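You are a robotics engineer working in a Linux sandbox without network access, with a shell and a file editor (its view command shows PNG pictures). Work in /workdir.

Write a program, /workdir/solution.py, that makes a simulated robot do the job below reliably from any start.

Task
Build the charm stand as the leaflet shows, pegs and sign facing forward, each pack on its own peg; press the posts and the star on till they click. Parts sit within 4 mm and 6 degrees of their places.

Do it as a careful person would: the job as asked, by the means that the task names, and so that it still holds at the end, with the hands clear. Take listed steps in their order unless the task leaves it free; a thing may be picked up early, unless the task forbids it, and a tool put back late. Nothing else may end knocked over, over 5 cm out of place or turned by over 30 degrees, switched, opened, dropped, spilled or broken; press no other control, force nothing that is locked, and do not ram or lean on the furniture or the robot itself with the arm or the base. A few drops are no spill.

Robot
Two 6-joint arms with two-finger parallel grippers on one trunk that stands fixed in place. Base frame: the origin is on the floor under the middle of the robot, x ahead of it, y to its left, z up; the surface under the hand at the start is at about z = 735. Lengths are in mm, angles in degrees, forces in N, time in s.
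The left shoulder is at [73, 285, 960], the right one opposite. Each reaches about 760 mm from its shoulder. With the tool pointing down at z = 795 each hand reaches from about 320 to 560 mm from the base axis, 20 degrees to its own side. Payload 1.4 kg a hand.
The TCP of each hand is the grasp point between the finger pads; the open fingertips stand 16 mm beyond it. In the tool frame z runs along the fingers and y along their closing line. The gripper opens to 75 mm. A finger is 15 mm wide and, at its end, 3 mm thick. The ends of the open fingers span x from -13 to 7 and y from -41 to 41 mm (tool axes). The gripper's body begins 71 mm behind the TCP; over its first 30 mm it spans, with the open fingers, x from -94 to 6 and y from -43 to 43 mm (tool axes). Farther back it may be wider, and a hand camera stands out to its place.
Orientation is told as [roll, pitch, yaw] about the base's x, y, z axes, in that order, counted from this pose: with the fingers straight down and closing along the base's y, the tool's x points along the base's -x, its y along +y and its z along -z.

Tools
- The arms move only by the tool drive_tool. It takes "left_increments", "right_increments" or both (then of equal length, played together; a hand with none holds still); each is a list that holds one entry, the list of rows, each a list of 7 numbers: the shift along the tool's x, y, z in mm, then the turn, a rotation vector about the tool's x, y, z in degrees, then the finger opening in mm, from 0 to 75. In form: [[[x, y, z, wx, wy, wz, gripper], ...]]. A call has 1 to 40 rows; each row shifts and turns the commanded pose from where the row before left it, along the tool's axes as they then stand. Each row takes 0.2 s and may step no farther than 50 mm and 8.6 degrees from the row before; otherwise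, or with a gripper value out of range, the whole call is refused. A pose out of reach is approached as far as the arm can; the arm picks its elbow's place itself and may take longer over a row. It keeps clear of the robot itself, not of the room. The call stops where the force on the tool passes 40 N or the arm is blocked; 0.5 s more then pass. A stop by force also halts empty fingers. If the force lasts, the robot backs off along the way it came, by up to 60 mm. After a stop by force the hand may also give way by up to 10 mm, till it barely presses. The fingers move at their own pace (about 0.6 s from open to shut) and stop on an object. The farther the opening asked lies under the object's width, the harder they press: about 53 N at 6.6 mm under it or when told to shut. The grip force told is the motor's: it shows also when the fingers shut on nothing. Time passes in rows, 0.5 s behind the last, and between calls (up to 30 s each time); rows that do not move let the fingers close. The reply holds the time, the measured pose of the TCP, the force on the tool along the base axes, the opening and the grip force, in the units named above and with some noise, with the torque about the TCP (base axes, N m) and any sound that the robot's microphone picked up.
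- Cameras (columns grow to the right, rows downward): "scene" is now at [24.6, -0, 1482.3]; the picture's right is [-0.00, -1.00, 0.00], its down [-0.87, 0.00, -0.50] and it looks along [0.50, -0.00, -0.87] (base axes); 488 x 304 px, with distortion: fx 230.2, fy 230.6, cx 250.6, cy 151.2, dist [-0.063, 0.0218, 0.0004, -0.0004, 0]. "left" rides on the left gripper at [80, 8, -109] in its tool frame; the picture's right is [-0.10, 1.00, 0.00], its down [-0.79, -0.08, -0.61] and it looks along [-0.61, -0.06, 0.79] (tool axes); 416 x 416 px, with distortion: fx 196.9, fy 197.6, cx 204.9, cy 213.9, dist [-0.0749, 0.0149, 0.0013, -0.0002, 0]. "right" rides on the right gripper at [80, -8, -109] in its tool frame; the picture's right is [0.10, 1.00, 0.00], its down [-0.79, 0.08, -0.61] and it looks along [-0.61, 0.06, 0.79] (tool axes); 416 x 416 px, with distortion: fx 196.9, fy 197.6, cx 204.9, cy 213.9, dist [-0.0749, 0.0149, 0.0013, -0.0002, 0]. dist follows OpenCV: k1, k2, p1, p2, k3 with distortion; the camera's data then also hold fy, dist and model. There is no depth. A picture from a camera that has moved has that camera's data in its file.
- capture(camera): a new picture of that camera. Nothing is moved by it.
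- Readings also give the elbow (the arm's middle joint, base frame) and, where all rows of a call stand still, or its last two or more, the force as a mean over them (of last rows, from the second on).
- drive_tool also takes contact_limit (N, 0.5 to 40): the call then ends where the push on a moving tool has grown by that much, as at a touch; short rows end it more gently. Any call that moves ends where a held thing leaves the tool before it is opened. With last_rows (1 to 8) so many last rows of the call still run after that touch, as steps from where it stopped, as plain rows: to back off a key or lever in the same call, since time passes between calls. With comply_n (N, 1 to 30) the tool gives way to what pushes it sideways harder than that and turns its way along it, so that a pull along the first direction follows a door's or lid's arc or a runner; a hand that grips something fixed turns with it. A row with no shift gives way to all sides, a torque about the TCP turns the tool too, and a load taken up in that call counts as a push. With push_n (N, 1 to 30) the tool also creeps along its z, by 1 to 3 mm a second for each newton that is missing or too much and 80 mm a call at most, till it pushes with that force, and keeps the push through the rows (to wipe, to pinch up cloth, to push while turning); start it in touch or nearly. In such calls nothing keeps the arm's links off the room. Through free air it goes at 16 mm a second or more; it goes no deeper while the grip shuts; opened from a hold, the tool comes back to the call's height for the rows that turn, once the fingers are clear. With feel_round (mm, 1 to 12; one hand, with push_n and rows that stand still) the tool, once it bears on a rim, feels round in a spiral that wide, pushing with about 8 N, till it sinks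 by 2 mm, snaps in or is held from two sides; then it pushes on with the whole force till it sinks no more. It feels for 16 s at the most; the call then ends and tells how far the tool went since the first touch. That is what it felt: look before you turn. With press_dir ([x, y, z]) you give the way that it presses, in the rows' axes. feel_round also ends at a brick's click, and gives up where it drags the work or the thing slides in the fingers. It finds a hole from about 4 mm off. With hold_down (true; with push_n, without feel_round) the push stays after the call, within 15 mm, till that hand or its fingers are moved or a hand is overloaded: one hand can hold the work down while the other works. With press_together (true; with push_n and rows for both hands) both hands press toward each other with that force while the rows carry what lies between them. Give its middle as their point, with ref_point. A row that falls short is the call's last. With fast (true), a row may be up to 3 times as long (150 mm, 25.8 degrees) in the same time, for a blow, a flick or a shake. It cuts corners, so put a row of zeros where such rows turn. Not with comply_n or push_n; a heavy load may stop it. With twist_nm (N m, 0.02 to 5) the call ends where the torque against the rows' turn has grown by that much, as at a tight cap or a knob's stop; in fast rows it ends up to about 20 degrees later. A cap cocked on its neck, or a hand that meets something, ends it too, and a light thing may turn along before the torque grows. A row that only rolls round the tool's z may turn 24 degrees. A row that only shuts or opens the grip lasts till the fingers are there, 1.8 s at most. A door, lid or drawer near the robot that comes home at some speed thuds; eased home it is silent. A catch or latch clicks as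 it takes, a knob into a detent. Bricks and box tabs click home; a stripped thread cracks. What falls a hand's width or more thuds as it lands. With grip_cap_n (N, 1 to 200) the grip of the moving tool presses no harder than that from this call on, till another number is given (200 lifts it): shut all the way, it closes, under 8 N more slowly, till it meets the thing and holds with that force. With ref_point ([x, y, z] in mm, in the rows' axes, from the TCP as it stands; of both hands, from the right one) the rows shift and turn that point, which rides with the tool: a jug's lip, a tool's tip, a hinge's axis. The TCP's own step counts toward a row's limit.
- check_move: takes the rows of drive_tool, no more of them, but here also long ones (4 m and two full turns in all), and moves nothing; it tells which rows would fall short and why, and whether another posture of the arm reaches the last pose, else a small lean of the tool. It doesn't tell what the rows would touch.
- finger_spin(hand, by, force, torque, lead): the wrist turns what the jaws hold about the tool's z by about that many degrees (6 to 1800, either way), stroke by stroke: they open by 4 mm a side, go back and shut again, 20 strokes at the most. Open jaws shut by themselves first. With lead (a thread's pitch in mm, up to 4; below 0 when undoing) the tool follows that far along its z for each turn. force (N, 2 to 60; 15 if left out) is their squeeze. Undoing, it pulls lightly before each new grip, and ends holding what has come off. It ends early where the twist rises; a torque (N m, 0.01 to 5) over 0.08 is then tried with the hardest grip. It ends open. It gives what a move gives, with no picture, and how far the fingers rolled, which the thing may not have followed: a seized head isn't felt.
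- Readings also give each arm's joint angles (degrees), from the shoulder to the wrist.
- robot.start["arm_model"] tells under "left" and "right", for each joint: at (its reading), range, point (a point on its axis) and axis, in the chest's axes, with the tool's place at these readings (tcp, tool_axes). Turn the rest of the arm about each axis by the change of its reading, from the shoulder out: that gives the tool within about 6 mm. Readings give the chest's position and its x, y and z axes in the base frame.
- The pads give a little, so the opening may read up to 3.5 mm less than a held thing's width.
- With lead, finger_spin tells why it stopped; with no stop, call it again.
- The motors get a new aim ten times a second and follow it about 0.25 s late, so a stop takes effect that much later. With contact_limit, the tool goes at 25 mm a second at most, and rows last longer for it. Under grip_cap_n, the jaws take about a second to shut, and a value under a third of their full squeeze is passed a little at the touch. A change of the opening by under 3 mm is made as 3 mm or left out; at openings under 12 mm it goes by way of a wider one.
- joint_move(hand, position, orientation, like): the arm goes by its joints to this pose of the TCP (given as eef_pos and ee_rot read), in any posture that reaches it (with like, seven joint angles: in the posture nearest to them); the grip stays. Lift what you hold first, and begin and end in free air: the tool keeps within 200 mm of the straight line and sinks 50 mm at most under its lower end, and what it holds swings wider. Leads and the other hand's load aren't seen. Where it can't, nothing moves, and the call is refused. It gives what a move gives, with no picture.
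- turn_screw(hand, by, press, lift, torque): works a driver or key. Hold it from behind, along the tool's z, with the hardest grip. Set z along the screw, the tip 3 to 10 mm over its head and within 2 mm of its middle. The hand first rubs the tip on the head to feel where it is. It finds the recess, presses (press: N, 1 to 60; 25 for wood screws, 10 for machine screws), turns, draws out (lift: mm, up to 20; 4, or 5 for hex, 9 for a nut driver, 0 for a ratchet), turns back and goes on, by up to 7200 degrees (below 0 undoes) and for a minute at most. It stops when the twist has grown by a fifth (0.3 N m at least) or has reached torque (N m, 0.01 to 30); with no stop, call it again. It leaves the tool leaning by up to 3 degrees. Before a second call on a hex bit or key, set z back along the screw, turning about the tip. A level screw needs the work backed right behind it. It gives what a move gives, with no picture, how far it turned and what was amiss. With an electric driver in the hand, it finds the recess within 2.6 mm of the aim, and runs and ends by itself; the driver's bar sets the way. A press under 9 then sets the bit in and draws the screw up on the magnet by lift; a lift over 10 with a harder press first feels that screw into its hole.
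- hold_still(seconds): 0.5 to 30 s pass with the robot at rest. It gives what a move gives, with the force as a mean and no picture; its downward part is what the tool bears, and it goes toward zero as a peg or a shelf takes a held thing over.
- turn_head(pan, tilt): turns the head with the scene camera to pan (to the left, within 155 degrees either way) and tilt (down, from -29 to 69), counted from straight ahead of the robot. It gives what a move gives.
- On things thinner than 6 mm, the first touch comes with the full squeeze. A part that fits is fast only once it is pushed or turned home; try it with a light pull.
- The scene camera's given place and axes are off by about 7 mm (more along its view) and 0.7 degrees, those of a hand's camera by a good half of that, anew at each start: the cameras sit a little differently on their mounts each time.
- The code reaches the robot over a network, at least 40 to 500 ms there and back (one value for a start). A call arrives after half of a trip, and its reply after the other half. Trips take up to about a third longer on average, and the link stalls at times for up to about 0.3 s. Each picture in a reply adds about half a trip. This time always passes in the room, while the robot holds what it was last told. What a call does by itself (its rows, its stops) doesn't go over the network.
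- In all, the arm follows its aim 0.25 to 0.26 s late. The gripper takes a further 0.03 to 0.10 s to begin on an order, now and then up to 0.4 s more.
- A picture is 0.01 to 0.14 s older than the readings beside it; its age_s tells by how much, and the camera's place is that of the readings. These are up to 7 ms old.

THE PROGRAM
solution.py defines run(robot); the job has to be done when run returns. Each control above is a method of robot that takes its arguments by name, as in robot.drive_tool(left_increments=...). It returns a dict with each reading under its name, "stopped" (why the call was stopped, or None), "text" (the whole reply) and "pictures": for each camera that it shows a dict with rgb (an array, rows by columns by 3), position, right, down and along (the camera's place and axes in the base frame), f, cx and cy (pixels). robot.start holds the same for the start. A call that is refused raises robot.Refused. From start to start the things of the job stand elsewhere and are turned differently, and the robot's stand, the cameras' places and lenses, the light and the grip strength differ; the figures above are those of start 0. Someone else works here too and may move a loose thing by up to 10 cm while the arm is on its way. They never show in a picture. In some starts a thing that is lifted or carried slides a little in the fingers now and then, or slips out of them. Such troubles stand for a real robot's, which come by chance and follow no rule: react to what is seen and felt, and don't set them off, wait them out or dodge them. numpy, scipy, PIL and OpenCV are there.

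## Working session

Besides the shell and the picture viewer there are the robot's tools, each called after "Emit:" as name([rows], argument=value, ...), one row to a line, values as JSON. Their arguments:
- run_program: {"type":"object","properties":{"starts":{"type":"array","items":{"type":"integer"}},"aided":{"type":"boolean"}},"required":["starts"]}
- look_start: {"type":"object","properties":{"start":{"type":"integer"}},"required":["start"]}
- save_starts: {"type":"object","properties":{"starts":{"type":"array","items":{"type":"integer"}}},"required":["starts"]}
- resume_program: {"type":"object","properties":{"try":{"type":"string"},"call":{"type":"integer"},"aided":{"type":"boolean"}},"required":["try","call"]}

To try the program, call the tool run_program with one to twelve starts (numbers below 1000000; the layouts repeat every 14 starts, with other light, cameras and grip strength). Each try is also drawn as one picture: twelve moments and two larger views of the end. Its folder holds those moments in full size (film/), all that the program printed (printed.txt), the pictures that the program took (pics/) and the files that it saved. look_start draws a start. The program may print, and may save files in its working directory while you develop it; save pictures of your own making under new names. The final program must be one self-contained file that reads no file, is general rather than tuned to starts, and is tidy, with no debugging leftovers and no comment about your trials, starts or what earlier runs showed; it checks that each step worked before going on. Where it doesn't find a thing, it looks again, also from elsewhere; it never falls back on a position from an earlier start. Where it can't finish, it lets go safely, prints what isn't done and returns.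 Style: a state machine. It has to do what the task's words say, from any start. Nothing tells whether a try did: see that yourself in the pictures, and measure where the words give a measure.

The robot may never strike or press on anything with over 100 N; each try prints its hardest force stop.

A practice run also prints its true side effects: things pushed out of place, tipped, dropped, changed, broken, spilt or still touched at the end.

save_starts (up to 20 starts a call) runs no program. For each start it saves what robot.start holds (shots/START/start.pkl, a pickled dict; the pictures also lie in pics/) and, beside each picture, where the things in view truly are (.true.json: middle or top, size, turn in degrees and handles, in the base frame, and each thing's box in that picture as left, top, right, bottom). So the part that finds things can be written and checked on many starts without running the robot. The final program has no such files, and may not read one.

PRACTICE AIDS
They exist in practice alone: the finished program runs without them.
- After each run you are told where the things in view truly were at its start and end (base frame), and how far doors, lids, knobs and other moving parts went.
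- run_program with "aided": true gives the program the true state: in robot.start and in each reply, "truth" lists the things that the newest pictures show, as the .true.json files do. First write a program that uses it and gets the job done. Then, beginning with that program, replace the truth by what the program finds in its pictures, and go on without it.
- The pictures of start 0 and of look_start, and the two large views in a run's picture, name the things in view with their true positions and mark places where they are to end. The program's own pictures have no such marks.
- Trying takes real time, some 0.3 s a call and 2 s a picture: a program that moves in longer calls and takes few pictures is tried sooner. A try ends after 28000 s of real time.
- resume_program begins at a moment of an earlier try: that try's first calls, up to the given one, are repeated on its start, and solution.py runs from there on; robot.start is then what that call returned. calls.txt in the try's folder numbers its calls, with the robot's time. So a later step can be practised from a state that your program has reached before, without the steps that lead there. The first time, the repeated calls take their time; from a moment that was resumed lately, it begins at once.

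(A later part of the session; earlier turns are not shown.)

View /workdir/runs/042_start174/film.png

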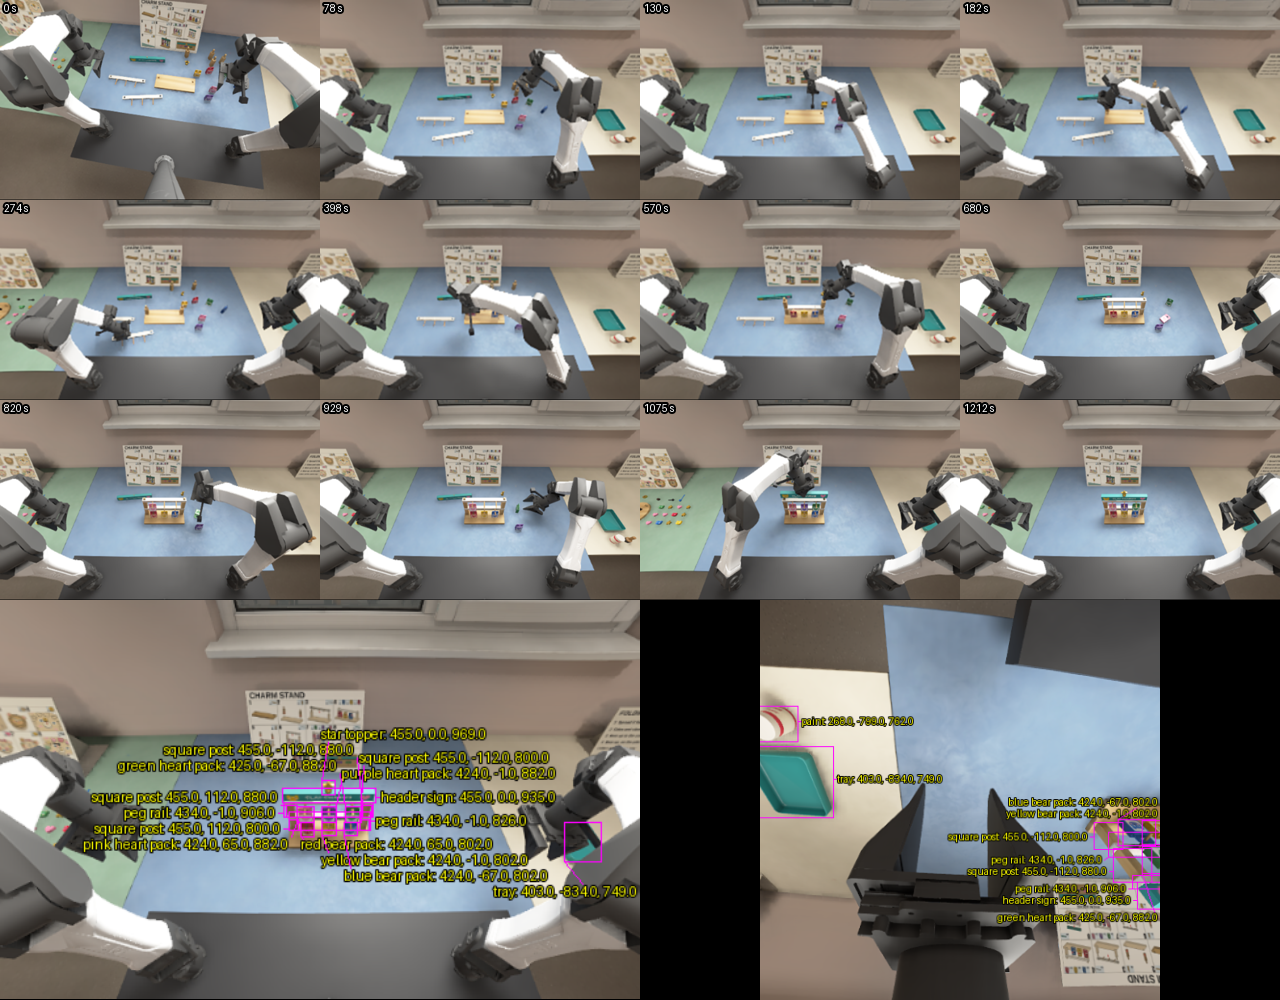

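```bash
cd /workdir; cp solution.py tmp/solution_042.py; ls runs/042_start174/pics | tail -8; ls runs/042_start174/film | tail -4; ls runs/042_start174; tail -3 runs/042_start174/calls.txt
```

```text
726_left.json
726_left.png
741_right.json
741_right.png
742_scene.json
742_scene.png
745_left.json
745_left.png
08_820s.png
09_929s.png
10_1075s.png
11_1212s.png
calls.txt
film
film.png
pics
printed.txt
solution.py
703 1205.2 s drive_tool
704 1205.2 s capture
705 1212.3 s drive_tool
```

```bash
cd /workdir && python3 - <<'E'
import cv2,glob,numpy as np
ims=[]
for s in (174,172,170):
    f=sorted(glob.glob(f'runs/042_start{s}/pics/*_left.png'))[-1]
    im=cv2.imread(f)[::-1,::-1][90:330,90:330]
    ims.append(cv2.resize(np.ascontiguousarray(im),None,fx=2.4,fy=2.4,interpolation=cv2.INTER_CUBIC))
cv2.imwrite('tmp/end_views.png',np.hstack(ims))
E
```

```text
(no output)
```

View /workdir/tmp/end_views.png

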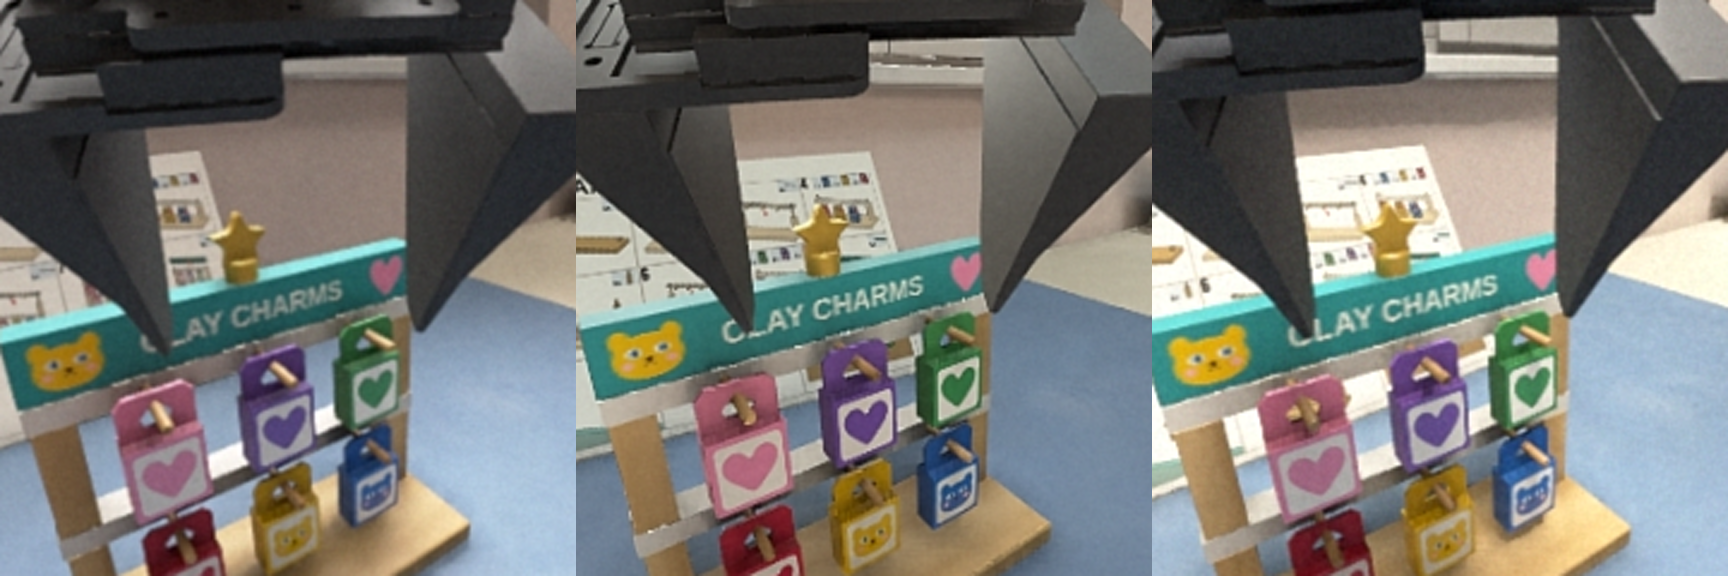

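Emit:
run_program(starts=[176,177,178,179,180,181,182,183,184,185,186,187])

```text
start 176: the program ran to its end; ended at 1066 s after 631 calls; force stops 0; side effects: none; picture: runs/043_start176/film.png
truly, at the start (base frame, mm): peg rail middle [348.0, 183.0, 742.0], turned -91.0 degrees; red bear pack middle [558.0, -249.0, 768.0], turned -61.0 degrees; yellow bear pack middle [383.0, -212.0, 768.0], turned -105.0 degrees; blue bear pack middle [512.0, -410.0, 768.0], turned -95.0 degrees; peg rail middle [520.0, 265.0, 742.0], turned -76.0 degrees; pink heart pack middle [415.0, -271.0, 768.0], turned -84.0 degrees; purple heart pack middle [501.0, -247.0, 768.0], turned -78.0 degrees; green heart pack middle [378.0, -431.0, 768.0], turned -130.0 degrees; header sign middle [634.0, 203.0, 757.0], turned -95.0 degrees; square post middle [615.0, -238.0, 782.0], turned -99.0 degrees; square post middle [621.0, -288.0, 782.0], turned -91.0 degrees; square post middle [605.0, -385.0, 782.0], turned -96.0 degrees; square post middle [484.0, -300.0, 782.0], turned -93.0 degrees; star topper middle [599.0, -158.0, 754.0], turned -101.0 degrees; stand foot middle [483.0, -50.0, 751.0], turned -90.0 degrees
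truly, at the end (base frame, mm): peg rail middle [485.0, -49.0, 826.0], turned -90.0 degrees; red bear pack middle [474.0, 17.0, 802.0], turned -90.0 degrees; yellow bear pack middle [475.0, -49.0, 802.0], turned -90.0 degrees; blue bear pack middle [475.0, -115.0, 802.0], turned -90.0 degrees; peg rail middle [485.0, -50.0, 906.0], turned -90.0 degrees; pink heart pack middle [474.0, 16.0, 882.0], turned -90.0 degrees; purple heart pack middle [473.0, -50.0, 882.0], turned -89.0 degrees; green heart pack middle [474.0, -116.0, 882.0], turned -90.0 degrees; header sign middle [505.0, -50.0, 935.0], turned -90.0 degrees; square post middle [505.0, 62.0, 880.0], turned -90.0 degrees; square post middle [505.0, -162.0, 880.0], turned 1.0 degrees; square post middle [505.0, -162.0, 800.0], turned 0.0 degrees; square post middle [505.0, 62.0, 800.0], turned -180.0 degrees; star topper middle [505.0, -50.0, 969.0], turned -91.0 degrees; paint middle [318.0, -849.0, 762.0], turned -90.0 degrees
The stand is built.

start 177: the program ran to its end; ended at 1086 s after 595 calls; force stops 0; side effects: none; picture: runs/043_start177/film.png
truly, at the start (base frame, mm): peg rail middle [352.0, 286.0, 742.0], turned -125.0 degrees; red bear pack middle [452.0, -218.0, 768.0], turned -67.0 degrees; yellow bear pack middle [368.0, -225.0, 768.0], turned -125.0 degrees; blue bear pack middle [562.0, -391.0, 768.0], turned -75.0 degrees; peg rail middle [531.0, 295.0, 742.0], turned -95.0 degrees; pink heart pack middle [412.0, -297.0, 768.0], turned -61.0 degrees; purple heart pack middle [567.0, -275.0, 768.0], turned -124.0 degrees; green heart pack middle [517.0, -345.0, 768.0], turned -82.0 degrees; header sign middle [620.0, 282.0, 757.0], turned -94.0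 degrees; square post middle [543.0, -148.0, 782.0], turned -76.0 degrees; square post middle [515.0, -198.0, 782.0], turned -87.0 degrees; square post middle [639.0, -214.0, 782.0], turned -71.0 degrees; square post middle [636.0, -288.0, 782.0], turned -102.0 degrees; star topper middle [598.0, -96.0, 754.0], turned -101.0 degrees; stand foot middle [433.0, 0.0, 751.0], turned -90.0 degrees
truly, at the end (base frame, mm): peg rail middle [435.0, 0.0, 906.0], turned -90.0 degrees; red bear pack middle [424.0, 66.0, 802.0], turned -90.0 degrees; yellow bear pack middle [423.0, 0.0, 802.0], turned -90.0 degrees; blue bear pack middle [424.0, -66.0, 802.0], turned -90.0 degrees; peg rail middle [434.0, 0.0, 826.0], turned -90.0 degrees; pink heart pack middle [425.0, 66.0, 882.0], turned -89.0 degrees; purple heart pack middle [425.0, 0.0, 882.0], turned -89.0 degrees; green heart pack middle [423.0, -66.0, 882.0], turned -89.0 degrees; header sign middle [455.0, 0.0, 935.0], turned -90.0 degrees; square post middle [455.0, -112.0, 880.0], turned 0.0 degrees; square post middle [455.0, -112.0, 800.0], turned -90.0 degrees; square post middle [455.0, 112.0, 880.0], turned 0.0 degrees; square post middle [455.0, 112.0, 800.0], turned 1.0 degrees; star topper middle [455.0, 0.0, 969.0], turned -90.0 degrees; paint middle [268.0, -799.0, 762.0], turned -90.0 degrees
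The stand is built.

start 178: the program ran to its end; ended at 1049 s after 554 calls; force stops 0; side effects: none; picture: runs/043_start178/film.png
truly, at the start (base frame, mm): peg rail middle [327.0, 189.0, 742.0], turned -90.0 degrees; red bear pack middle [438.0, -353.0, 768.0], turned -82.0 degrees; yellow bear pack middle [275.0, -198.0, 768.0], turned -55.0 degrees; blue bear pack middle [459.0, -474.0, 768.0], turned -83.0 degrees; peg rail middle [483.0, 201.0, 742.0], turned -87.0 degrees; pink heart pack middle [330.0, -403.0, 768.0], turned -80.0 degrees; purple heart pack middle [378.0, -332.0, 768.0], turned -76.0 degrees; green heart pack middle [322.0, -488.0, 768.0], turned -64.0 degrees; header sign middle [598.0, 110.0, 757.0], turned -94.0 degrees; square post middle [542.0, -295.0, 782.0], turned -84.0 degrees; square post middle [524.0, -252.0, 782.0], turned -114.0 degrees; square post middle [537.0, -434.0, 782.0], turned -94.0 degrees; square post middle [628.0, -465.0, 782.0], turned -120.0 degrees; star topper middle [548.0, -116.0, 754.0], turned -92.0 degrees; stand foot middle [433.0, -100.0, 751.0], turned -90.0 degrees
truly, at the end (base frame, mm): peg rail middle [434.0, -100.0, 826.0], turned -90.0 degrees; red bear pack middle [424.0, -34.0, 802.0], turned -90.0 degrees; yellow bear pack middle [425.0, -100.0, 802.0], turned -91.0 degrees; blue bear pack middle [425.0, -166.0, 802.0], turned -90.0 degrees; peg rail middle [435.0, -100.0, 906.0], turned -90.0 degrees; pink heart pack middle [424.0, -34.0, 882.0], turned -89.0 degrees; purple heart pack middle [424.0, -100.0, 882.0], turned -89.0 degrees; green heart pack middle [425.0, -166.0, 882.0], turned -90.0 degrees; header sign middle [455.0, -100.0,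 935.0], turned -90.0 degrees; square post middle [455.0, -212.0, 800.0], turned -91.0 degrees; square post middle [455.0, 12.0, 880.0], turned 180.0 degrees; square post middle [455.0, 12.0, 800.0], turned 89.0 degrees; square post middle [455.0, -212.0, 880.0], turned 0.0 degrees; star topper middle [455.0, -100.0, 969.0], turned -90.0 degrees
The stand is built.

start 179: the program ran to its end; ended at 1256 s after 622 calls; force stops 0; side effects: none; picture: runs/043_start179/film.png
truly, at the start (base frame, mm): peg rail middle [292.0, 172.0, 742.0], turned -121.0 degrees; red bear pack middle [558.0, -319.0, 768.0], turned -71.0 degrees; yellow bear pack middle [327.0, -241.0, 768.0], turned -64.0 degrees; blue bear pack middle [445.0, -503.0, 768.0], turned -128.0 degrees; peg rail middle [483.0, 248.0, 742.0], turned -104.0 degrees; pink heart pack middle [271.0, -263.0, 768.0], turned -76.0 degrees; purple heart pack middle [597.0, -293.0, 768.0], turned -91.0 degrees; green heart pack middle [274.0, -360.0, 768.0], turned -63.0 degrees; header sign middle [578.0, 135.0, 757.0], turned -88.0 degrees; square post middle [520.0, -181.0, 782.0], turned -67.0 degrees; square post middle [574.0, -375.0, 782.0], turned -124.0 degrees; square post middle [536.0, -435.0, 782.0], turned -95.0 degrees; square post middle [569.0, -532.0, 782.0], turned -55.0 degrees; star topper middle [527.0, -119.0, 754.0], turned -105.0 degrees; stand foot middle [433.0, -100.0, 751.0], turned -90.0 degrees
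truly, at the end (base frame, mm): peg rail middle [434.0, -100.0, 826.0], turned -90.0 degrees; red bear pack middle [425.0, -34.0, 802.0], turned -90.0 degrees; yellow bear pack middle [423.0, -100.0, 802.0], turned -90.0 degrees; blue bear pack middle [425.0, -166.0, 802.0], turned -90.0 degrees; peg rail middle [435.0, -100.0, 906.0], turned -90.0 degrees; pink heart pack middle [425.0, -34.0, 882.0], turned -90.0 degrees; purple heart pack middle [425.0, -100.0, 882.0], turned -90.0 degrees; green heart pack middle [425.0, -166.0, 882.0], turned -90.0 degrees; header sign middle [455.0, -100.0, 935.0], turned -90.0 degrees; square post middle [455.0, 12.0, 800.0], turned 89.0 degrees; square post middle [455.0, 12.0, 880.0], turned 180.0 degrees; square post middle [455.0, -212.0, 800.0], turned 90.0 degrees; square post middle [455.0, -212.0, 880.0], turned 89.0 degrees; star topper middle [455.0, -100.0, 969.0], turned -90.0 degrees
The stand is built.

start 180: the program ran to its end; ended at 1117 s after 642 calls; force stops 0; side effects: none; picture: runs/043_start180/film.png
truly, at the start (base frame, mm): peg rail middle [397.0, 228.0, 742.0], turned -85.0 degrees; red bear pack middle [455.0, -310.0, 768.0], turned -69.0 degrees; yellow bear pack middle [333.0, -213.0, 768.0], turned -55.0 degrees; blue bear pack middle [502.0, -479.0, 768.0], turned -102.0 degrees; peg rail middle [526.0, 213.0, 742.0], turned -89.0 degrees; pink heart pack middle [311.0, -352.0, 768.0], turned -58.0 degrees; purple heart pack middle [469.0, -412.0, 768.0], turned -83.0 degrees; green heart pack middle [299.0, -480.0, 768.0], turned -74.0 degrees; header sign middle [654.0, 190.0, 757.0], turned -60.0 degrees; square post middle [541.0, -244.0, 782.0],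 turned -98.0 degrees; square post middle [552.0, -291.0, 782.0], turned -112.0 degrees; square post middle [550.0, -403.0, 782.0], turned -120.0 degrees; square post middle [621.0, -462.0, 782.0], turned -95.0 degrees; star topper middle [557.0, -85.0, 754.0], turned -104.0 degrees; paint middle [268.0, -899.0, 762.0], turned -90.0 degrees; dauber middle [268.0, -979.0, 763.0], turned -90.0 degrees
truly, at the end (base frame, mm): peg rail middle [435.0, -100.0, 826.0], turned -90.0 degrees; red bear pack middle [425.0, -34.0, 802.0], turned -90.0 degrees; yellow bear pack middle [424.0, -100.0, 802.0], turned -90.0 degrees; blue bear pack middle [425.0, -166.0, 802.0], turned -90.0 degrees; peg rail middle [435.0, -100.0, 906.0], turned -90.0 degrees; pink heart pack middle [423.0, -34.0, 882.0], turned -90.0 degrees; purple heart pack middle [425.0, -100.0, 882.0], turned -90.0 degrees; green heart pack middle [425.0, -166.0, 882.0], turned -90.0 degrees; header sign middle [455.0, -100.0, 935.0], turned -90.0 degrees; square post middle [455.0, -212.0, 880.0], turned -90.0 degrees; square post middle [455.0, 12.0, 880.0], turned -89.0 degrees; square post middle [455.0, 12.0, 800.0], turned 0.0 degrees; square post middle [455.0, -212.0, 800.0], turned 0.0 degrees; star topper middle [455.0, -100.0, 969.0], turned -89.0 degrees
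The stand is built.

start 181: the program ran to its end; ended at 1213 s after 681 calls; force stops 0; side effects: none; picture: runs/043_start181/film.png
truly, at the start (base frame, mm): peg rail middle [347.0, 201.0, 742.0], turned -91.0 degrees; red bear pack middle [556.0, -168.0, 768.0], turned -100.0 degrees; yellow bear pack middle [381.0, -221.0, 768.0], turned -61.0 degrees; blue bear pack middle [404.0, -355.0, 768.0], turned -65.0 degrees; peg rail middle [495.0, 312.0, 742.0], turned -91.0 degrees; pink heart pack middle [450.0, -284.0, 768.0], turned -55.0 degrees; purple heart pack middle [453.0, -175.0, 768.0], turned -86.0 degrees; green heart pack middle [351.0, -349.0, 768.0], turned -57.0 degrees; header sign middle [657.0, 323.0, 757.0], turned -79.0 degrees; square post middle [666.0, -168.0, 782.0], turned -76.0 degrees; square post middle [489.0, -225.0, 782.0], turned -97.0 degrees; square post middle [698.0, -265.0, 782.0], turned -54.0 degrees; square post middle [567.0, -271.0, 782.0], turned -113.0 degrees; star topper middle [679.0, -78.0, 754.0], turned -76.0 degrees; paint middle [318.0, -799.0, 762.0], turned -90.0 degrees; stand foot middle [483.0, 0.0, 751.0], turned -90.0 degrees
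truly, at the end (base frame, mm): peg rail middle [484.0, 0.0, 826.0], turned -90.0 degrees; red bear pack middle [474.0, 66.0, 802.0], turned -90.0 degrees; yellow bear pack middle [475.0, 0.0, 802.0], turned -90.0 degrees; blue bear pack middle [474.0, -66.0, 802.0], turned -90.0 degrees; peg rail middle [485.0, -1.0, 906.0], turned -90.0 degrees; pink heart pack middle [474.0, 65.0, 882.0], turned -89.0 degrees; purple heart pack middle [474.0, -1.0, 882.0], turned -90.0 degrees; green heart pack middle [475.0, -67.0, 882.0], turned -90.0 degrees; header sign middle [505.0, 0.0, 935.0], turned -90.0 degrees; square post middle [505.0, 112.0, 800.0], turned 0.0 degrees; square post middle [505.0, -112.0, 800.0], turned 0.0 degrees; square post middle [505.0, -112.0, 880.0], turned 0.0 degrees; square post middle [505.0, 112.0, 880.0], turned -90.0 degrees; star topper middle [505.0, 0.0, 969.0], turned -91.0 degrees; paint middle [318.0, -799.0, 762.0], turned -90.0 degrees
The stand is built.

start 182: the program ran to its end; ended at 1204 s after 665 calls; force stops 0; side effects: none; picture: runs/043_start182/film.png
truly, at the start (base frame, mm): peg rail middle [325.0, 214.0, 742.0], turned -68.0 degrees; red bear pack middle [459.0, -271.0, 768.0], turned -91.0 degrees; yellow bear pack middle [305.0, -247.0, 768.0], turned -98.0 degrees; blue bear pack middle [512.0, -401.0, 768.0], turned -89.0 degrees; peg rail middle [497.0, 219.0, 742.0], turned -83.0 degrees; pink heart pack middle [346.0, -306.0, 768.0], turned -122.0 degrees; purple heart pack middle [409.0, -320.0, 768.0], turned -82.0 degrees; green heart pack middle [283.0, -403.0, 768.0], turned -86.0 degrees; header sign middle [626.0, 154.0, 757.0], turned -99.0 degrees; square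 post middle [616.0, -239.0, 782.0], turned -112.0 degrees; square post middle [550.0, -290.0, 782.0], turned -54.0 degrees; square post middle [683.0, -296.0, 782.0], turned -125.0 degrees; square post middle [592.0, -505.0, 782.0], turned -97.0 degrees; star topper middle [552.0, -218.0, 754.0], turned -63.0 degrees; stand foot middle [433.0, -100.0, 751.0], turned -90.0 degrees
truly, at the end (base frame, mm): peg rail middle [434.0, -100.0, 826.0], turned -90.0 degrees; red bear pack middle [425.0, -34.0, 802.0], turned -90.0 degrees; yellow bear pack middle [423.0, -100.0, 802.0], turned -90.0 degrees; blue bear pack middle [424.0, -166.0, 802.0], turned -90.0 degrees; peg rail middle [434.0, -100.0, 906.0], turned -90.0 degrees; pink heart pack middle [424.0, -34.0, 882.0], turned -90.0 degrees; purple heart pack middle [425.0, -100.0, 882.0], turned -90.0 degrees; green heart pack middle [424.0, -166.0, 882.0], turned -89.0 degrees; header sign middle [455.0, -100.0, 935.0], turned -90.0 degrees; square post middle [455.0, 12.0, 880.0], turned 1.0 degrees; square post middle [455.0, 12.0, 800.0], turned 90.0 degrees; square post middle [455.0, -212.0, 880.0], turned -1.0 degrees; square post middle [455.0, -212.0, 800.0], turned 1.0 degrees; star topper middle [455.0, -100.0, 969.0], turned -90.0 degrees
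The stand is built.

start 183: the program ran to its end; ended at 1078 s after 619 calls; force stops 0; side effects: none; picture: runs/043_start183/film.png
truly, at the start (base frame, mm): peg rail middle [298.0, 200.0, 742.0], turned -69.0 degrees; red bear pack middle [477.0, -322.0, 768.0], turned -108.0 degrees; yellow bear pack middle [279.0, -225.0, 768.0], turned -86.0 degrees; blue bear pack middle [564.0, -437.0, 768.0], turned -73.0 degrees; peg rail middle [518.0, 190.0, 742.0], turned -90.0 degrees; pink heart pack middle [302.0, -309.0, 768.0], turned -85.0 degrees; purple heart pack middle [418.0, -377.0, 768.0], turned -85.0 degrees; green heart pack middle [385.0, -507.0, 768.0], turned -103.0 degrees; header sign middle [585.0, 72.0, 757.0], turned -88.0 degrees; square post middle [579.0, -284.0, 782.0], turned -107.0 degrees; square post middle [514.0, -253.0, 782.0], turned -82.0 degrees; square post middle [611.0, -435.0, 782.0], turned -105.0 degrees; square post middle [598.0, -385.0, 782.0], turned -72.0 degrees; star topper middle [589.0, -233.0, 754.0], turned -76.0 degrees; stand foot middle [433.0, -100.0, 751.0], turned -90.0 degrees
truly, at the end (base frame, mm): peg rail middle [434.0, -100.0, 826.0], turned -90.0 degrees; red bear pack middle [425.0, -34.0, 802.0], turned -90.0 degrees; yellow bear pack middle [425.0, -100.0, 802.0], turned -90.0 degrees; blue bear pack middle [426.0, -166.0, 802.0], turned -90.0 degrees; peg rail middle [434.0, -100.0, 906.0], turned -90.0 degrees; pink heart pack middle [425.0, -34.0, 882.0], turned -90.0 degrees; purple heart pack middle [426.0, -100.0, 882.0], turned -90.0 degrees; green heart pack middle [423.0, -166.0, 882.0], turned -89.0 degrees; header sign middle [455.0, -100.0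, 935.0], turned -90.0 degrees; square post middle [455.0, -212.0, 800.0], turned -90.0 degrees; square post middle [455.0, 12.0, 800.0], turned 90.0 degrees; square post middle [455.0, -212.0, 880.0], turned 0.0 degrees; square post middle [455.0, 12.0, 880.0], turned 91.0 degrees; star topper middle [455.0, -100.0, 969.0], turned -91.0 degrees
Setback in fit_on: something on the stand has come loose.
The stand is built.

start 184: the program ran to its end; ended at 1311 s after 672 calls; force stops 0; side effects: none; picture: runs/043_start184/film.png
truly, at the start (base frame, mm): peg rail middle [352.0, 306.0, 742.0], turned -106.0 degrees; red bear pack middle [497.0, -172.0, 768.0], turned -92.0 degrees; yellow bear pack middle [319.0, -210.0, 768.0], turned -96.0 degrees; blue bear pack middle [578.0, -352.0, 768.0], turned -125.0 degrees; peg rail middle [497.0, 296.0, 742.0], turned -93.0 degrees; pink heart pack middle [460.0, -192.0, 768.0], turned -92.0 degrees; purple heart pack middle [353.0, -316.0, 768.0], turned -103.0 degrees; green heart pack middle [500.0, -246.0, 768.0], turned -87.0 degrees; header sign middle [577.0, 267.0, 757.0], turned -84.0 degrees; square post middle [509.0, -109.0, 782.0], turned -90.0 degrees; square post middle [440.0, -307.0, 782.0], turned -86.0 degrees; square post middle [551.0, -278.0, 782.0], turned -83.0 degrees; square post middle [618.0, -271.0, 782.0], turned -80.0 degrees; star topper middle [547.0, -156.0, 754.0], turned -115.0 degrees; stand foot middle [433.0, 0.0, 751.0], turned -90.0 degrees
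truly, at the end (base frame, mm): peg rail middle [434.0, 0.0, 906.0], turned -90.0 degrees; red bear pack middle [425.0, 67.0, 802.0], turned -90.0 degrees; yellow bear pack middle [424.0, 1.0, 802.0], turned -90.0 degrees; blue bear pack middle [424.0, -65.0, 802.0], turned -90.0 degrees; peg rail middle [434.0, 1.0, 826.0], turned -90.0 degrees; pink heart pack middle [425.0, 66.0, 882.0], turned -89.0 degrees; purple heart pack middle [424.0, 0.0, 882.0], turned -90.0 degrees; green heart pack middle [425.0, -66.0, 882.0], turned -88.0 degrees; header sign middle [455.0, 0.0, 935.0], turned -90.0 degrees; square post middle [455.0, 112.0, 800.0], turned 0.0 degrees; square post middle [455.0, -112.0, 800.0], turned 90.0 degrees; square post middle [455.0, 112.0, 880.0], turned 0.0 degrees; square post middle [455.0, -112.0, 880.0], turned 0.0 degrees; star topper middle [455.0, 0.0, 969.0], turned -89.0 degrees; paint middle [268.0, -799.0, 762.0], turned -90.0 degrees
The stand is built.

start 185: the program ran to its end; ended at 1681 s after 726 calls; force stops 0; side effects: none; picture: runs/043_start185/film.png
truly, at the start (base frame, mm): peg rail middle [300.0, 262.0, 742.0], turned -103.0 degrees; red bear pack middle [605.0, -186.0, 768.0], turned -84.0 degrees; yellow bear pack middle [308.0, -211.0, 768.0], turned -82.0 degrees; blue bear pack middle [535.0, -348.0, 768.0], turned -79.0 degrees; peg rail middle [449.0, 282.0, 742.0], turned -98.0 degrees; pink heart pack middle [337.0, -290.0, 768.0], turned -118.0 degrees; purple heart pack middle [445.0, -304.0, 768.0], turned -89.0 degrees; green heart pack middle [396.0, -332.0, 768.0], turned -86.0 degrees; header sign middle [605.0, 211.0, 757.0], turned -84.0 degrees; square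 post middle [534.0, -197.0, 782.0], turned -93.0 degrees; square post middle [576.0, -275.0, 782.0], turned -101.0 degrees; square post middle [578.0, -330.0, 782.0], turned -108.0 degrees; square post middle [572.0, -404.0, 782.0], turned -92.0 degrees; star topper middle [595.0, -5.0, 754.0], turned -66.0 degrees; stand foot middle [433.0, 0.0, 751.0], turned -90.0 degrees
truly, at the end (base frame, mm): peg rail middle [434.0, 0.0, 826.0], turned -90.0 degrees; red bear pack middle [424.0, 66.0, 802.0], turned -90.0 degrees; yellow bear pack middle [424.0, 0.0, 802.0], turned -90.0 degrees; blue bear pack middle [425.0, -66.0, 802.0], turned -90.0 degrees; peg rail middle [434.0, 0.0, 906.0], turned -90.0 degrees; pink heart pack middle [424.0, 66.0, 882.0], turned -90.0 degrees; purple heart pack middle [426.0, 0.0, 882.0], turned 91.0 degrees; green heart pack middle [424.0, -66.0, 882.0], turned -90.0 degrees; header sign middle [455.0, 0.0, 935.0], turned -90.0 degrees; square post middle [455.0, 112.0, 800.0], turned 0.0 degrees; square post middle [455.0, -112.0, 800.0], turned 0.0 degrees; square post middle [455.0, -112.0, 880.0], turned 0.0 degrees; square post middle [455.0, 112.0, 880.0], turned 0.0 degrees; star topper middle [455.0, 0.0, 969.0], turned -91.0 degrees; paint middle [268.0, -799.0, 762.0], turned -90.0 degrees
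Setback in carry: the right arm was stopped: stopped in row 10 (right hand): the held thing left the tool; the commanded pose is now the measured one.
Setback in carry: the right arm was stopped: stopped in row 7 (right hand): the held thing left the tool; the commanded pose is now the measured one.
The stand is built.

start 186: the program ran to its end; ended at 1181 s after 579 calls; force stops 0; side effects: none; picture: runs/043_start186/film.png
truly, at the start (base frame, mm): peg rail middle [397.0, 342.0, 742.0], turned -96.0 degrees; red bear pack middle [582.0, -201.0, 768.0], turned -92.0 degrees; yellow bear pack middle [474.0, -176.0, 768.0], turned -93.0 degrees; blue bear pack middle [544.0, -383.0, 768.0], turned -87.0 degrees; peg rail middle [507.0, 328.0, 742.0], turned -96.0 degrees; pink heart pack middle [282.0, -240.0, 768.0], turned -105.0 degrees; purple heart pack middle [384.0, -199.0, 768.0], turned -71.0 degrees; green heart pack middle [335.0, -311.0, 768.0], turned -52.0 degrees; header sign middle [595.0, 239.0, 757.0], turned -93.0 degrees; square post middle [607.0, -154.0, 782.0], turned -90.0 degrees; square post middle [540.0, -191.0, 782.0], turned -84.0 degrees; square post middle [438.0, -298.0, 782.0], turned -125.0 degrees; square post middle [563.0, -288.0, 782.0], turned -98.0 degrees; star topper middle [580.0, -4.0, 754.0], turned -115.0 degrees; paint middle [268.0, -799.0, 762.0], turned -90.0 degrees
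truly, at the end (base frame, mm): peg rail middle [434.0, 0.0, 906.0], turned -90.0 degrees; red bear pack middle [424.0, 66.0, 802.0], turned -90.0 degrees; yellow bear pack middle [425.0, 0.0, 802.0], turned -90.0 degrees; blue bear pack middle [425.0, -66.0, 802.0], turned -90.0 degrees; peg rail middle [434.0, 0.0, 826.0], turned -90.0 degrees; pink heart pack middle [426.0, 66.0, 882.0], turned -91.0 degrees; purple heart pack middle [426.0, 0.0, 882.0], turned -90.0 degrees; green heart pack middle [425.0, -66.0, 882.0], turned -90.0 degrees; header sign middle [455.0, 0.0, 935.0], turned -90.0 degrees; square post middle [455.0, -112.0, 880.0], turned 0.0 degrees; square post middle [455.0, 112.0, 880.0], turned -91.0 degrees; square post middle [455.0, 112.0, 800.0], turned -1.0 degrees; square post middle [455.0, -112.0, 800.0], turned 0.0 degrees; star topper middle [455.0, 0.0, 969.0], turned -91.0 degrees; paint middle [268.0, -799.0, 762.0], turned -90.0 degrees
The stand is built.

start 187: the program ran to its end; ended at 1192 s after 591 calls; force stops 0; side effects: none; picture: runs/043_start187/film.png
truly, at the start (base frame, mm): peg rail middle [366.0, 259.0, 742.0], turned -119.0 degrees; red bear pack middle [488.0, -265.0, 768.0], turned -110.0 degrees; yellow bear pack middle [336.0, -195.0, 768.0], turned -74.0 degrees; blue bear pack middle [570.0, -293.0, 768.0], turned -118.0 degrees; peg rail middle [546.0, 231.0, 742.0], turned -93.0 degrees; pink heart pack middle [374.0, -336.0, 768.0], turned -129.0 degrees; purple heart pack middle [531.0, -379.0, 768.0], turned -86.0 degrees; green heart pack middle [443.0, -392.0, 768.0], turned -84.0 degrees; header sign middle [644.0, 207.0, 757.0], turned -93.0 degrees; square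 post middle [710.0, -192.0, 782.0], turned -102.0 degrees; square post middle [621.0, -282.0, 782.0], turned -52.0 degrees; square post middle [731.0, -276.0, 782.0], turned -99.0 degrees; square post middle [577.0, -400.0, 782.0], turned -63.0 degrees; star topper middle [583.0, -189.0, 754.0], turned -108.0 degrees; stand foot middle [483.0, -50.0, 751.0], turned -90.0 degrees
truly, at the end (base frame, mm): peg rail middle [484.0, -50.0, 826.0], turned -90.0 degrees; red bear pack middle [475.0, 16.0, 802.0], turned -90.0 degrees; yellow bear pack middle [474.0, -50.0, 802.0], turned -90.0 degrees; blue bear pack middle [475.0, -116.0, 802.0], turned -90.0 degrees; peg rail middle [484.0, -50.0, 906.0], turned -90.0 degrees; pink heart pack middle [476.0, 16.0, 882.0], turned -90.0 degrees; purple heart pack middle [474.0, -50.0, 882.0], turned -90.0 degrees; green heart pack middle [475.0, -116.0, 882.0], turned -90.0 degrees; header sign middle [505.0, -50.0, 935.0], turned -90.0 degrees; square post middle [505.0, 62.0, 880.0], turned 0.0 degrees; square post middle [505.0, -162.0, 800.0], turned 0.0 degrees; square post middle [505.0, -162.0, 880.0], turned -1.0 degrees; square post middle [505.0, 62.0, 800.0], turned -91.0 degrees; star topper middle [505.0, -50.0, 969.0], turned -90.0 degrees; paint middle [318.0, -849.0, 762.0], turned -90.0 degrees
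The stand is built.
```

```bash
cd /workdir && cmp solution.py tmp/solution_042.py && echo same && python3 -m py_compile solution.py && echo compiles && wc -l solution.py && ls runs | tail -5 && ls runs/043_start185 && grep -nE "open\(|imwrite|np\.save|pickle|truth|TODO|DEBUG" solution.py | head
```

```text
same
compiles
2680 solution.py
043_start183
043_start184
043_start185
043_start186
043_start187
calls.txt
film
film.png
pics
printed.txt
solution.py
```

View /workdir/runs/043_start185/film.png

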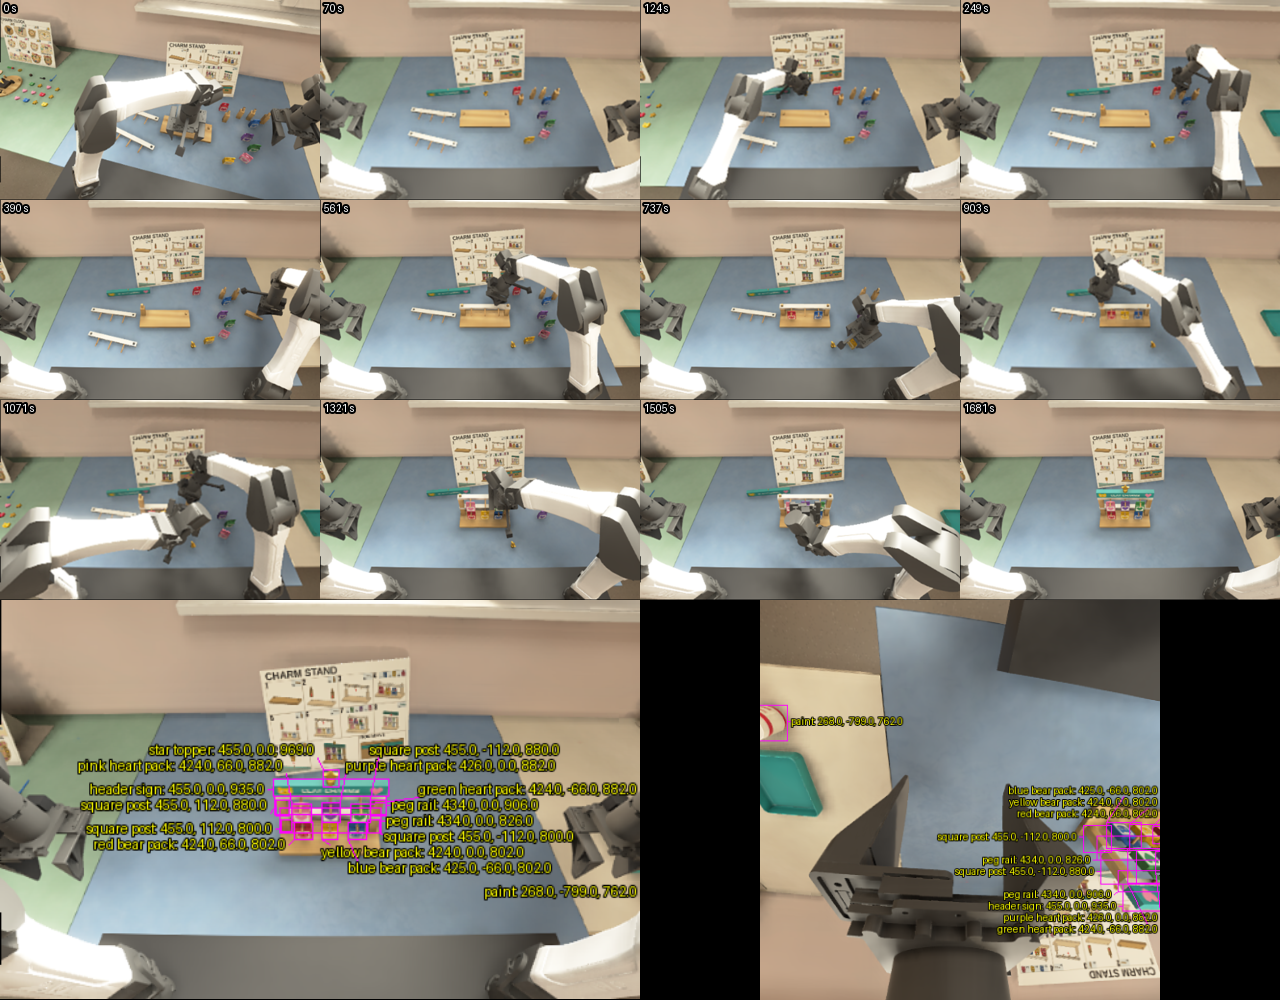

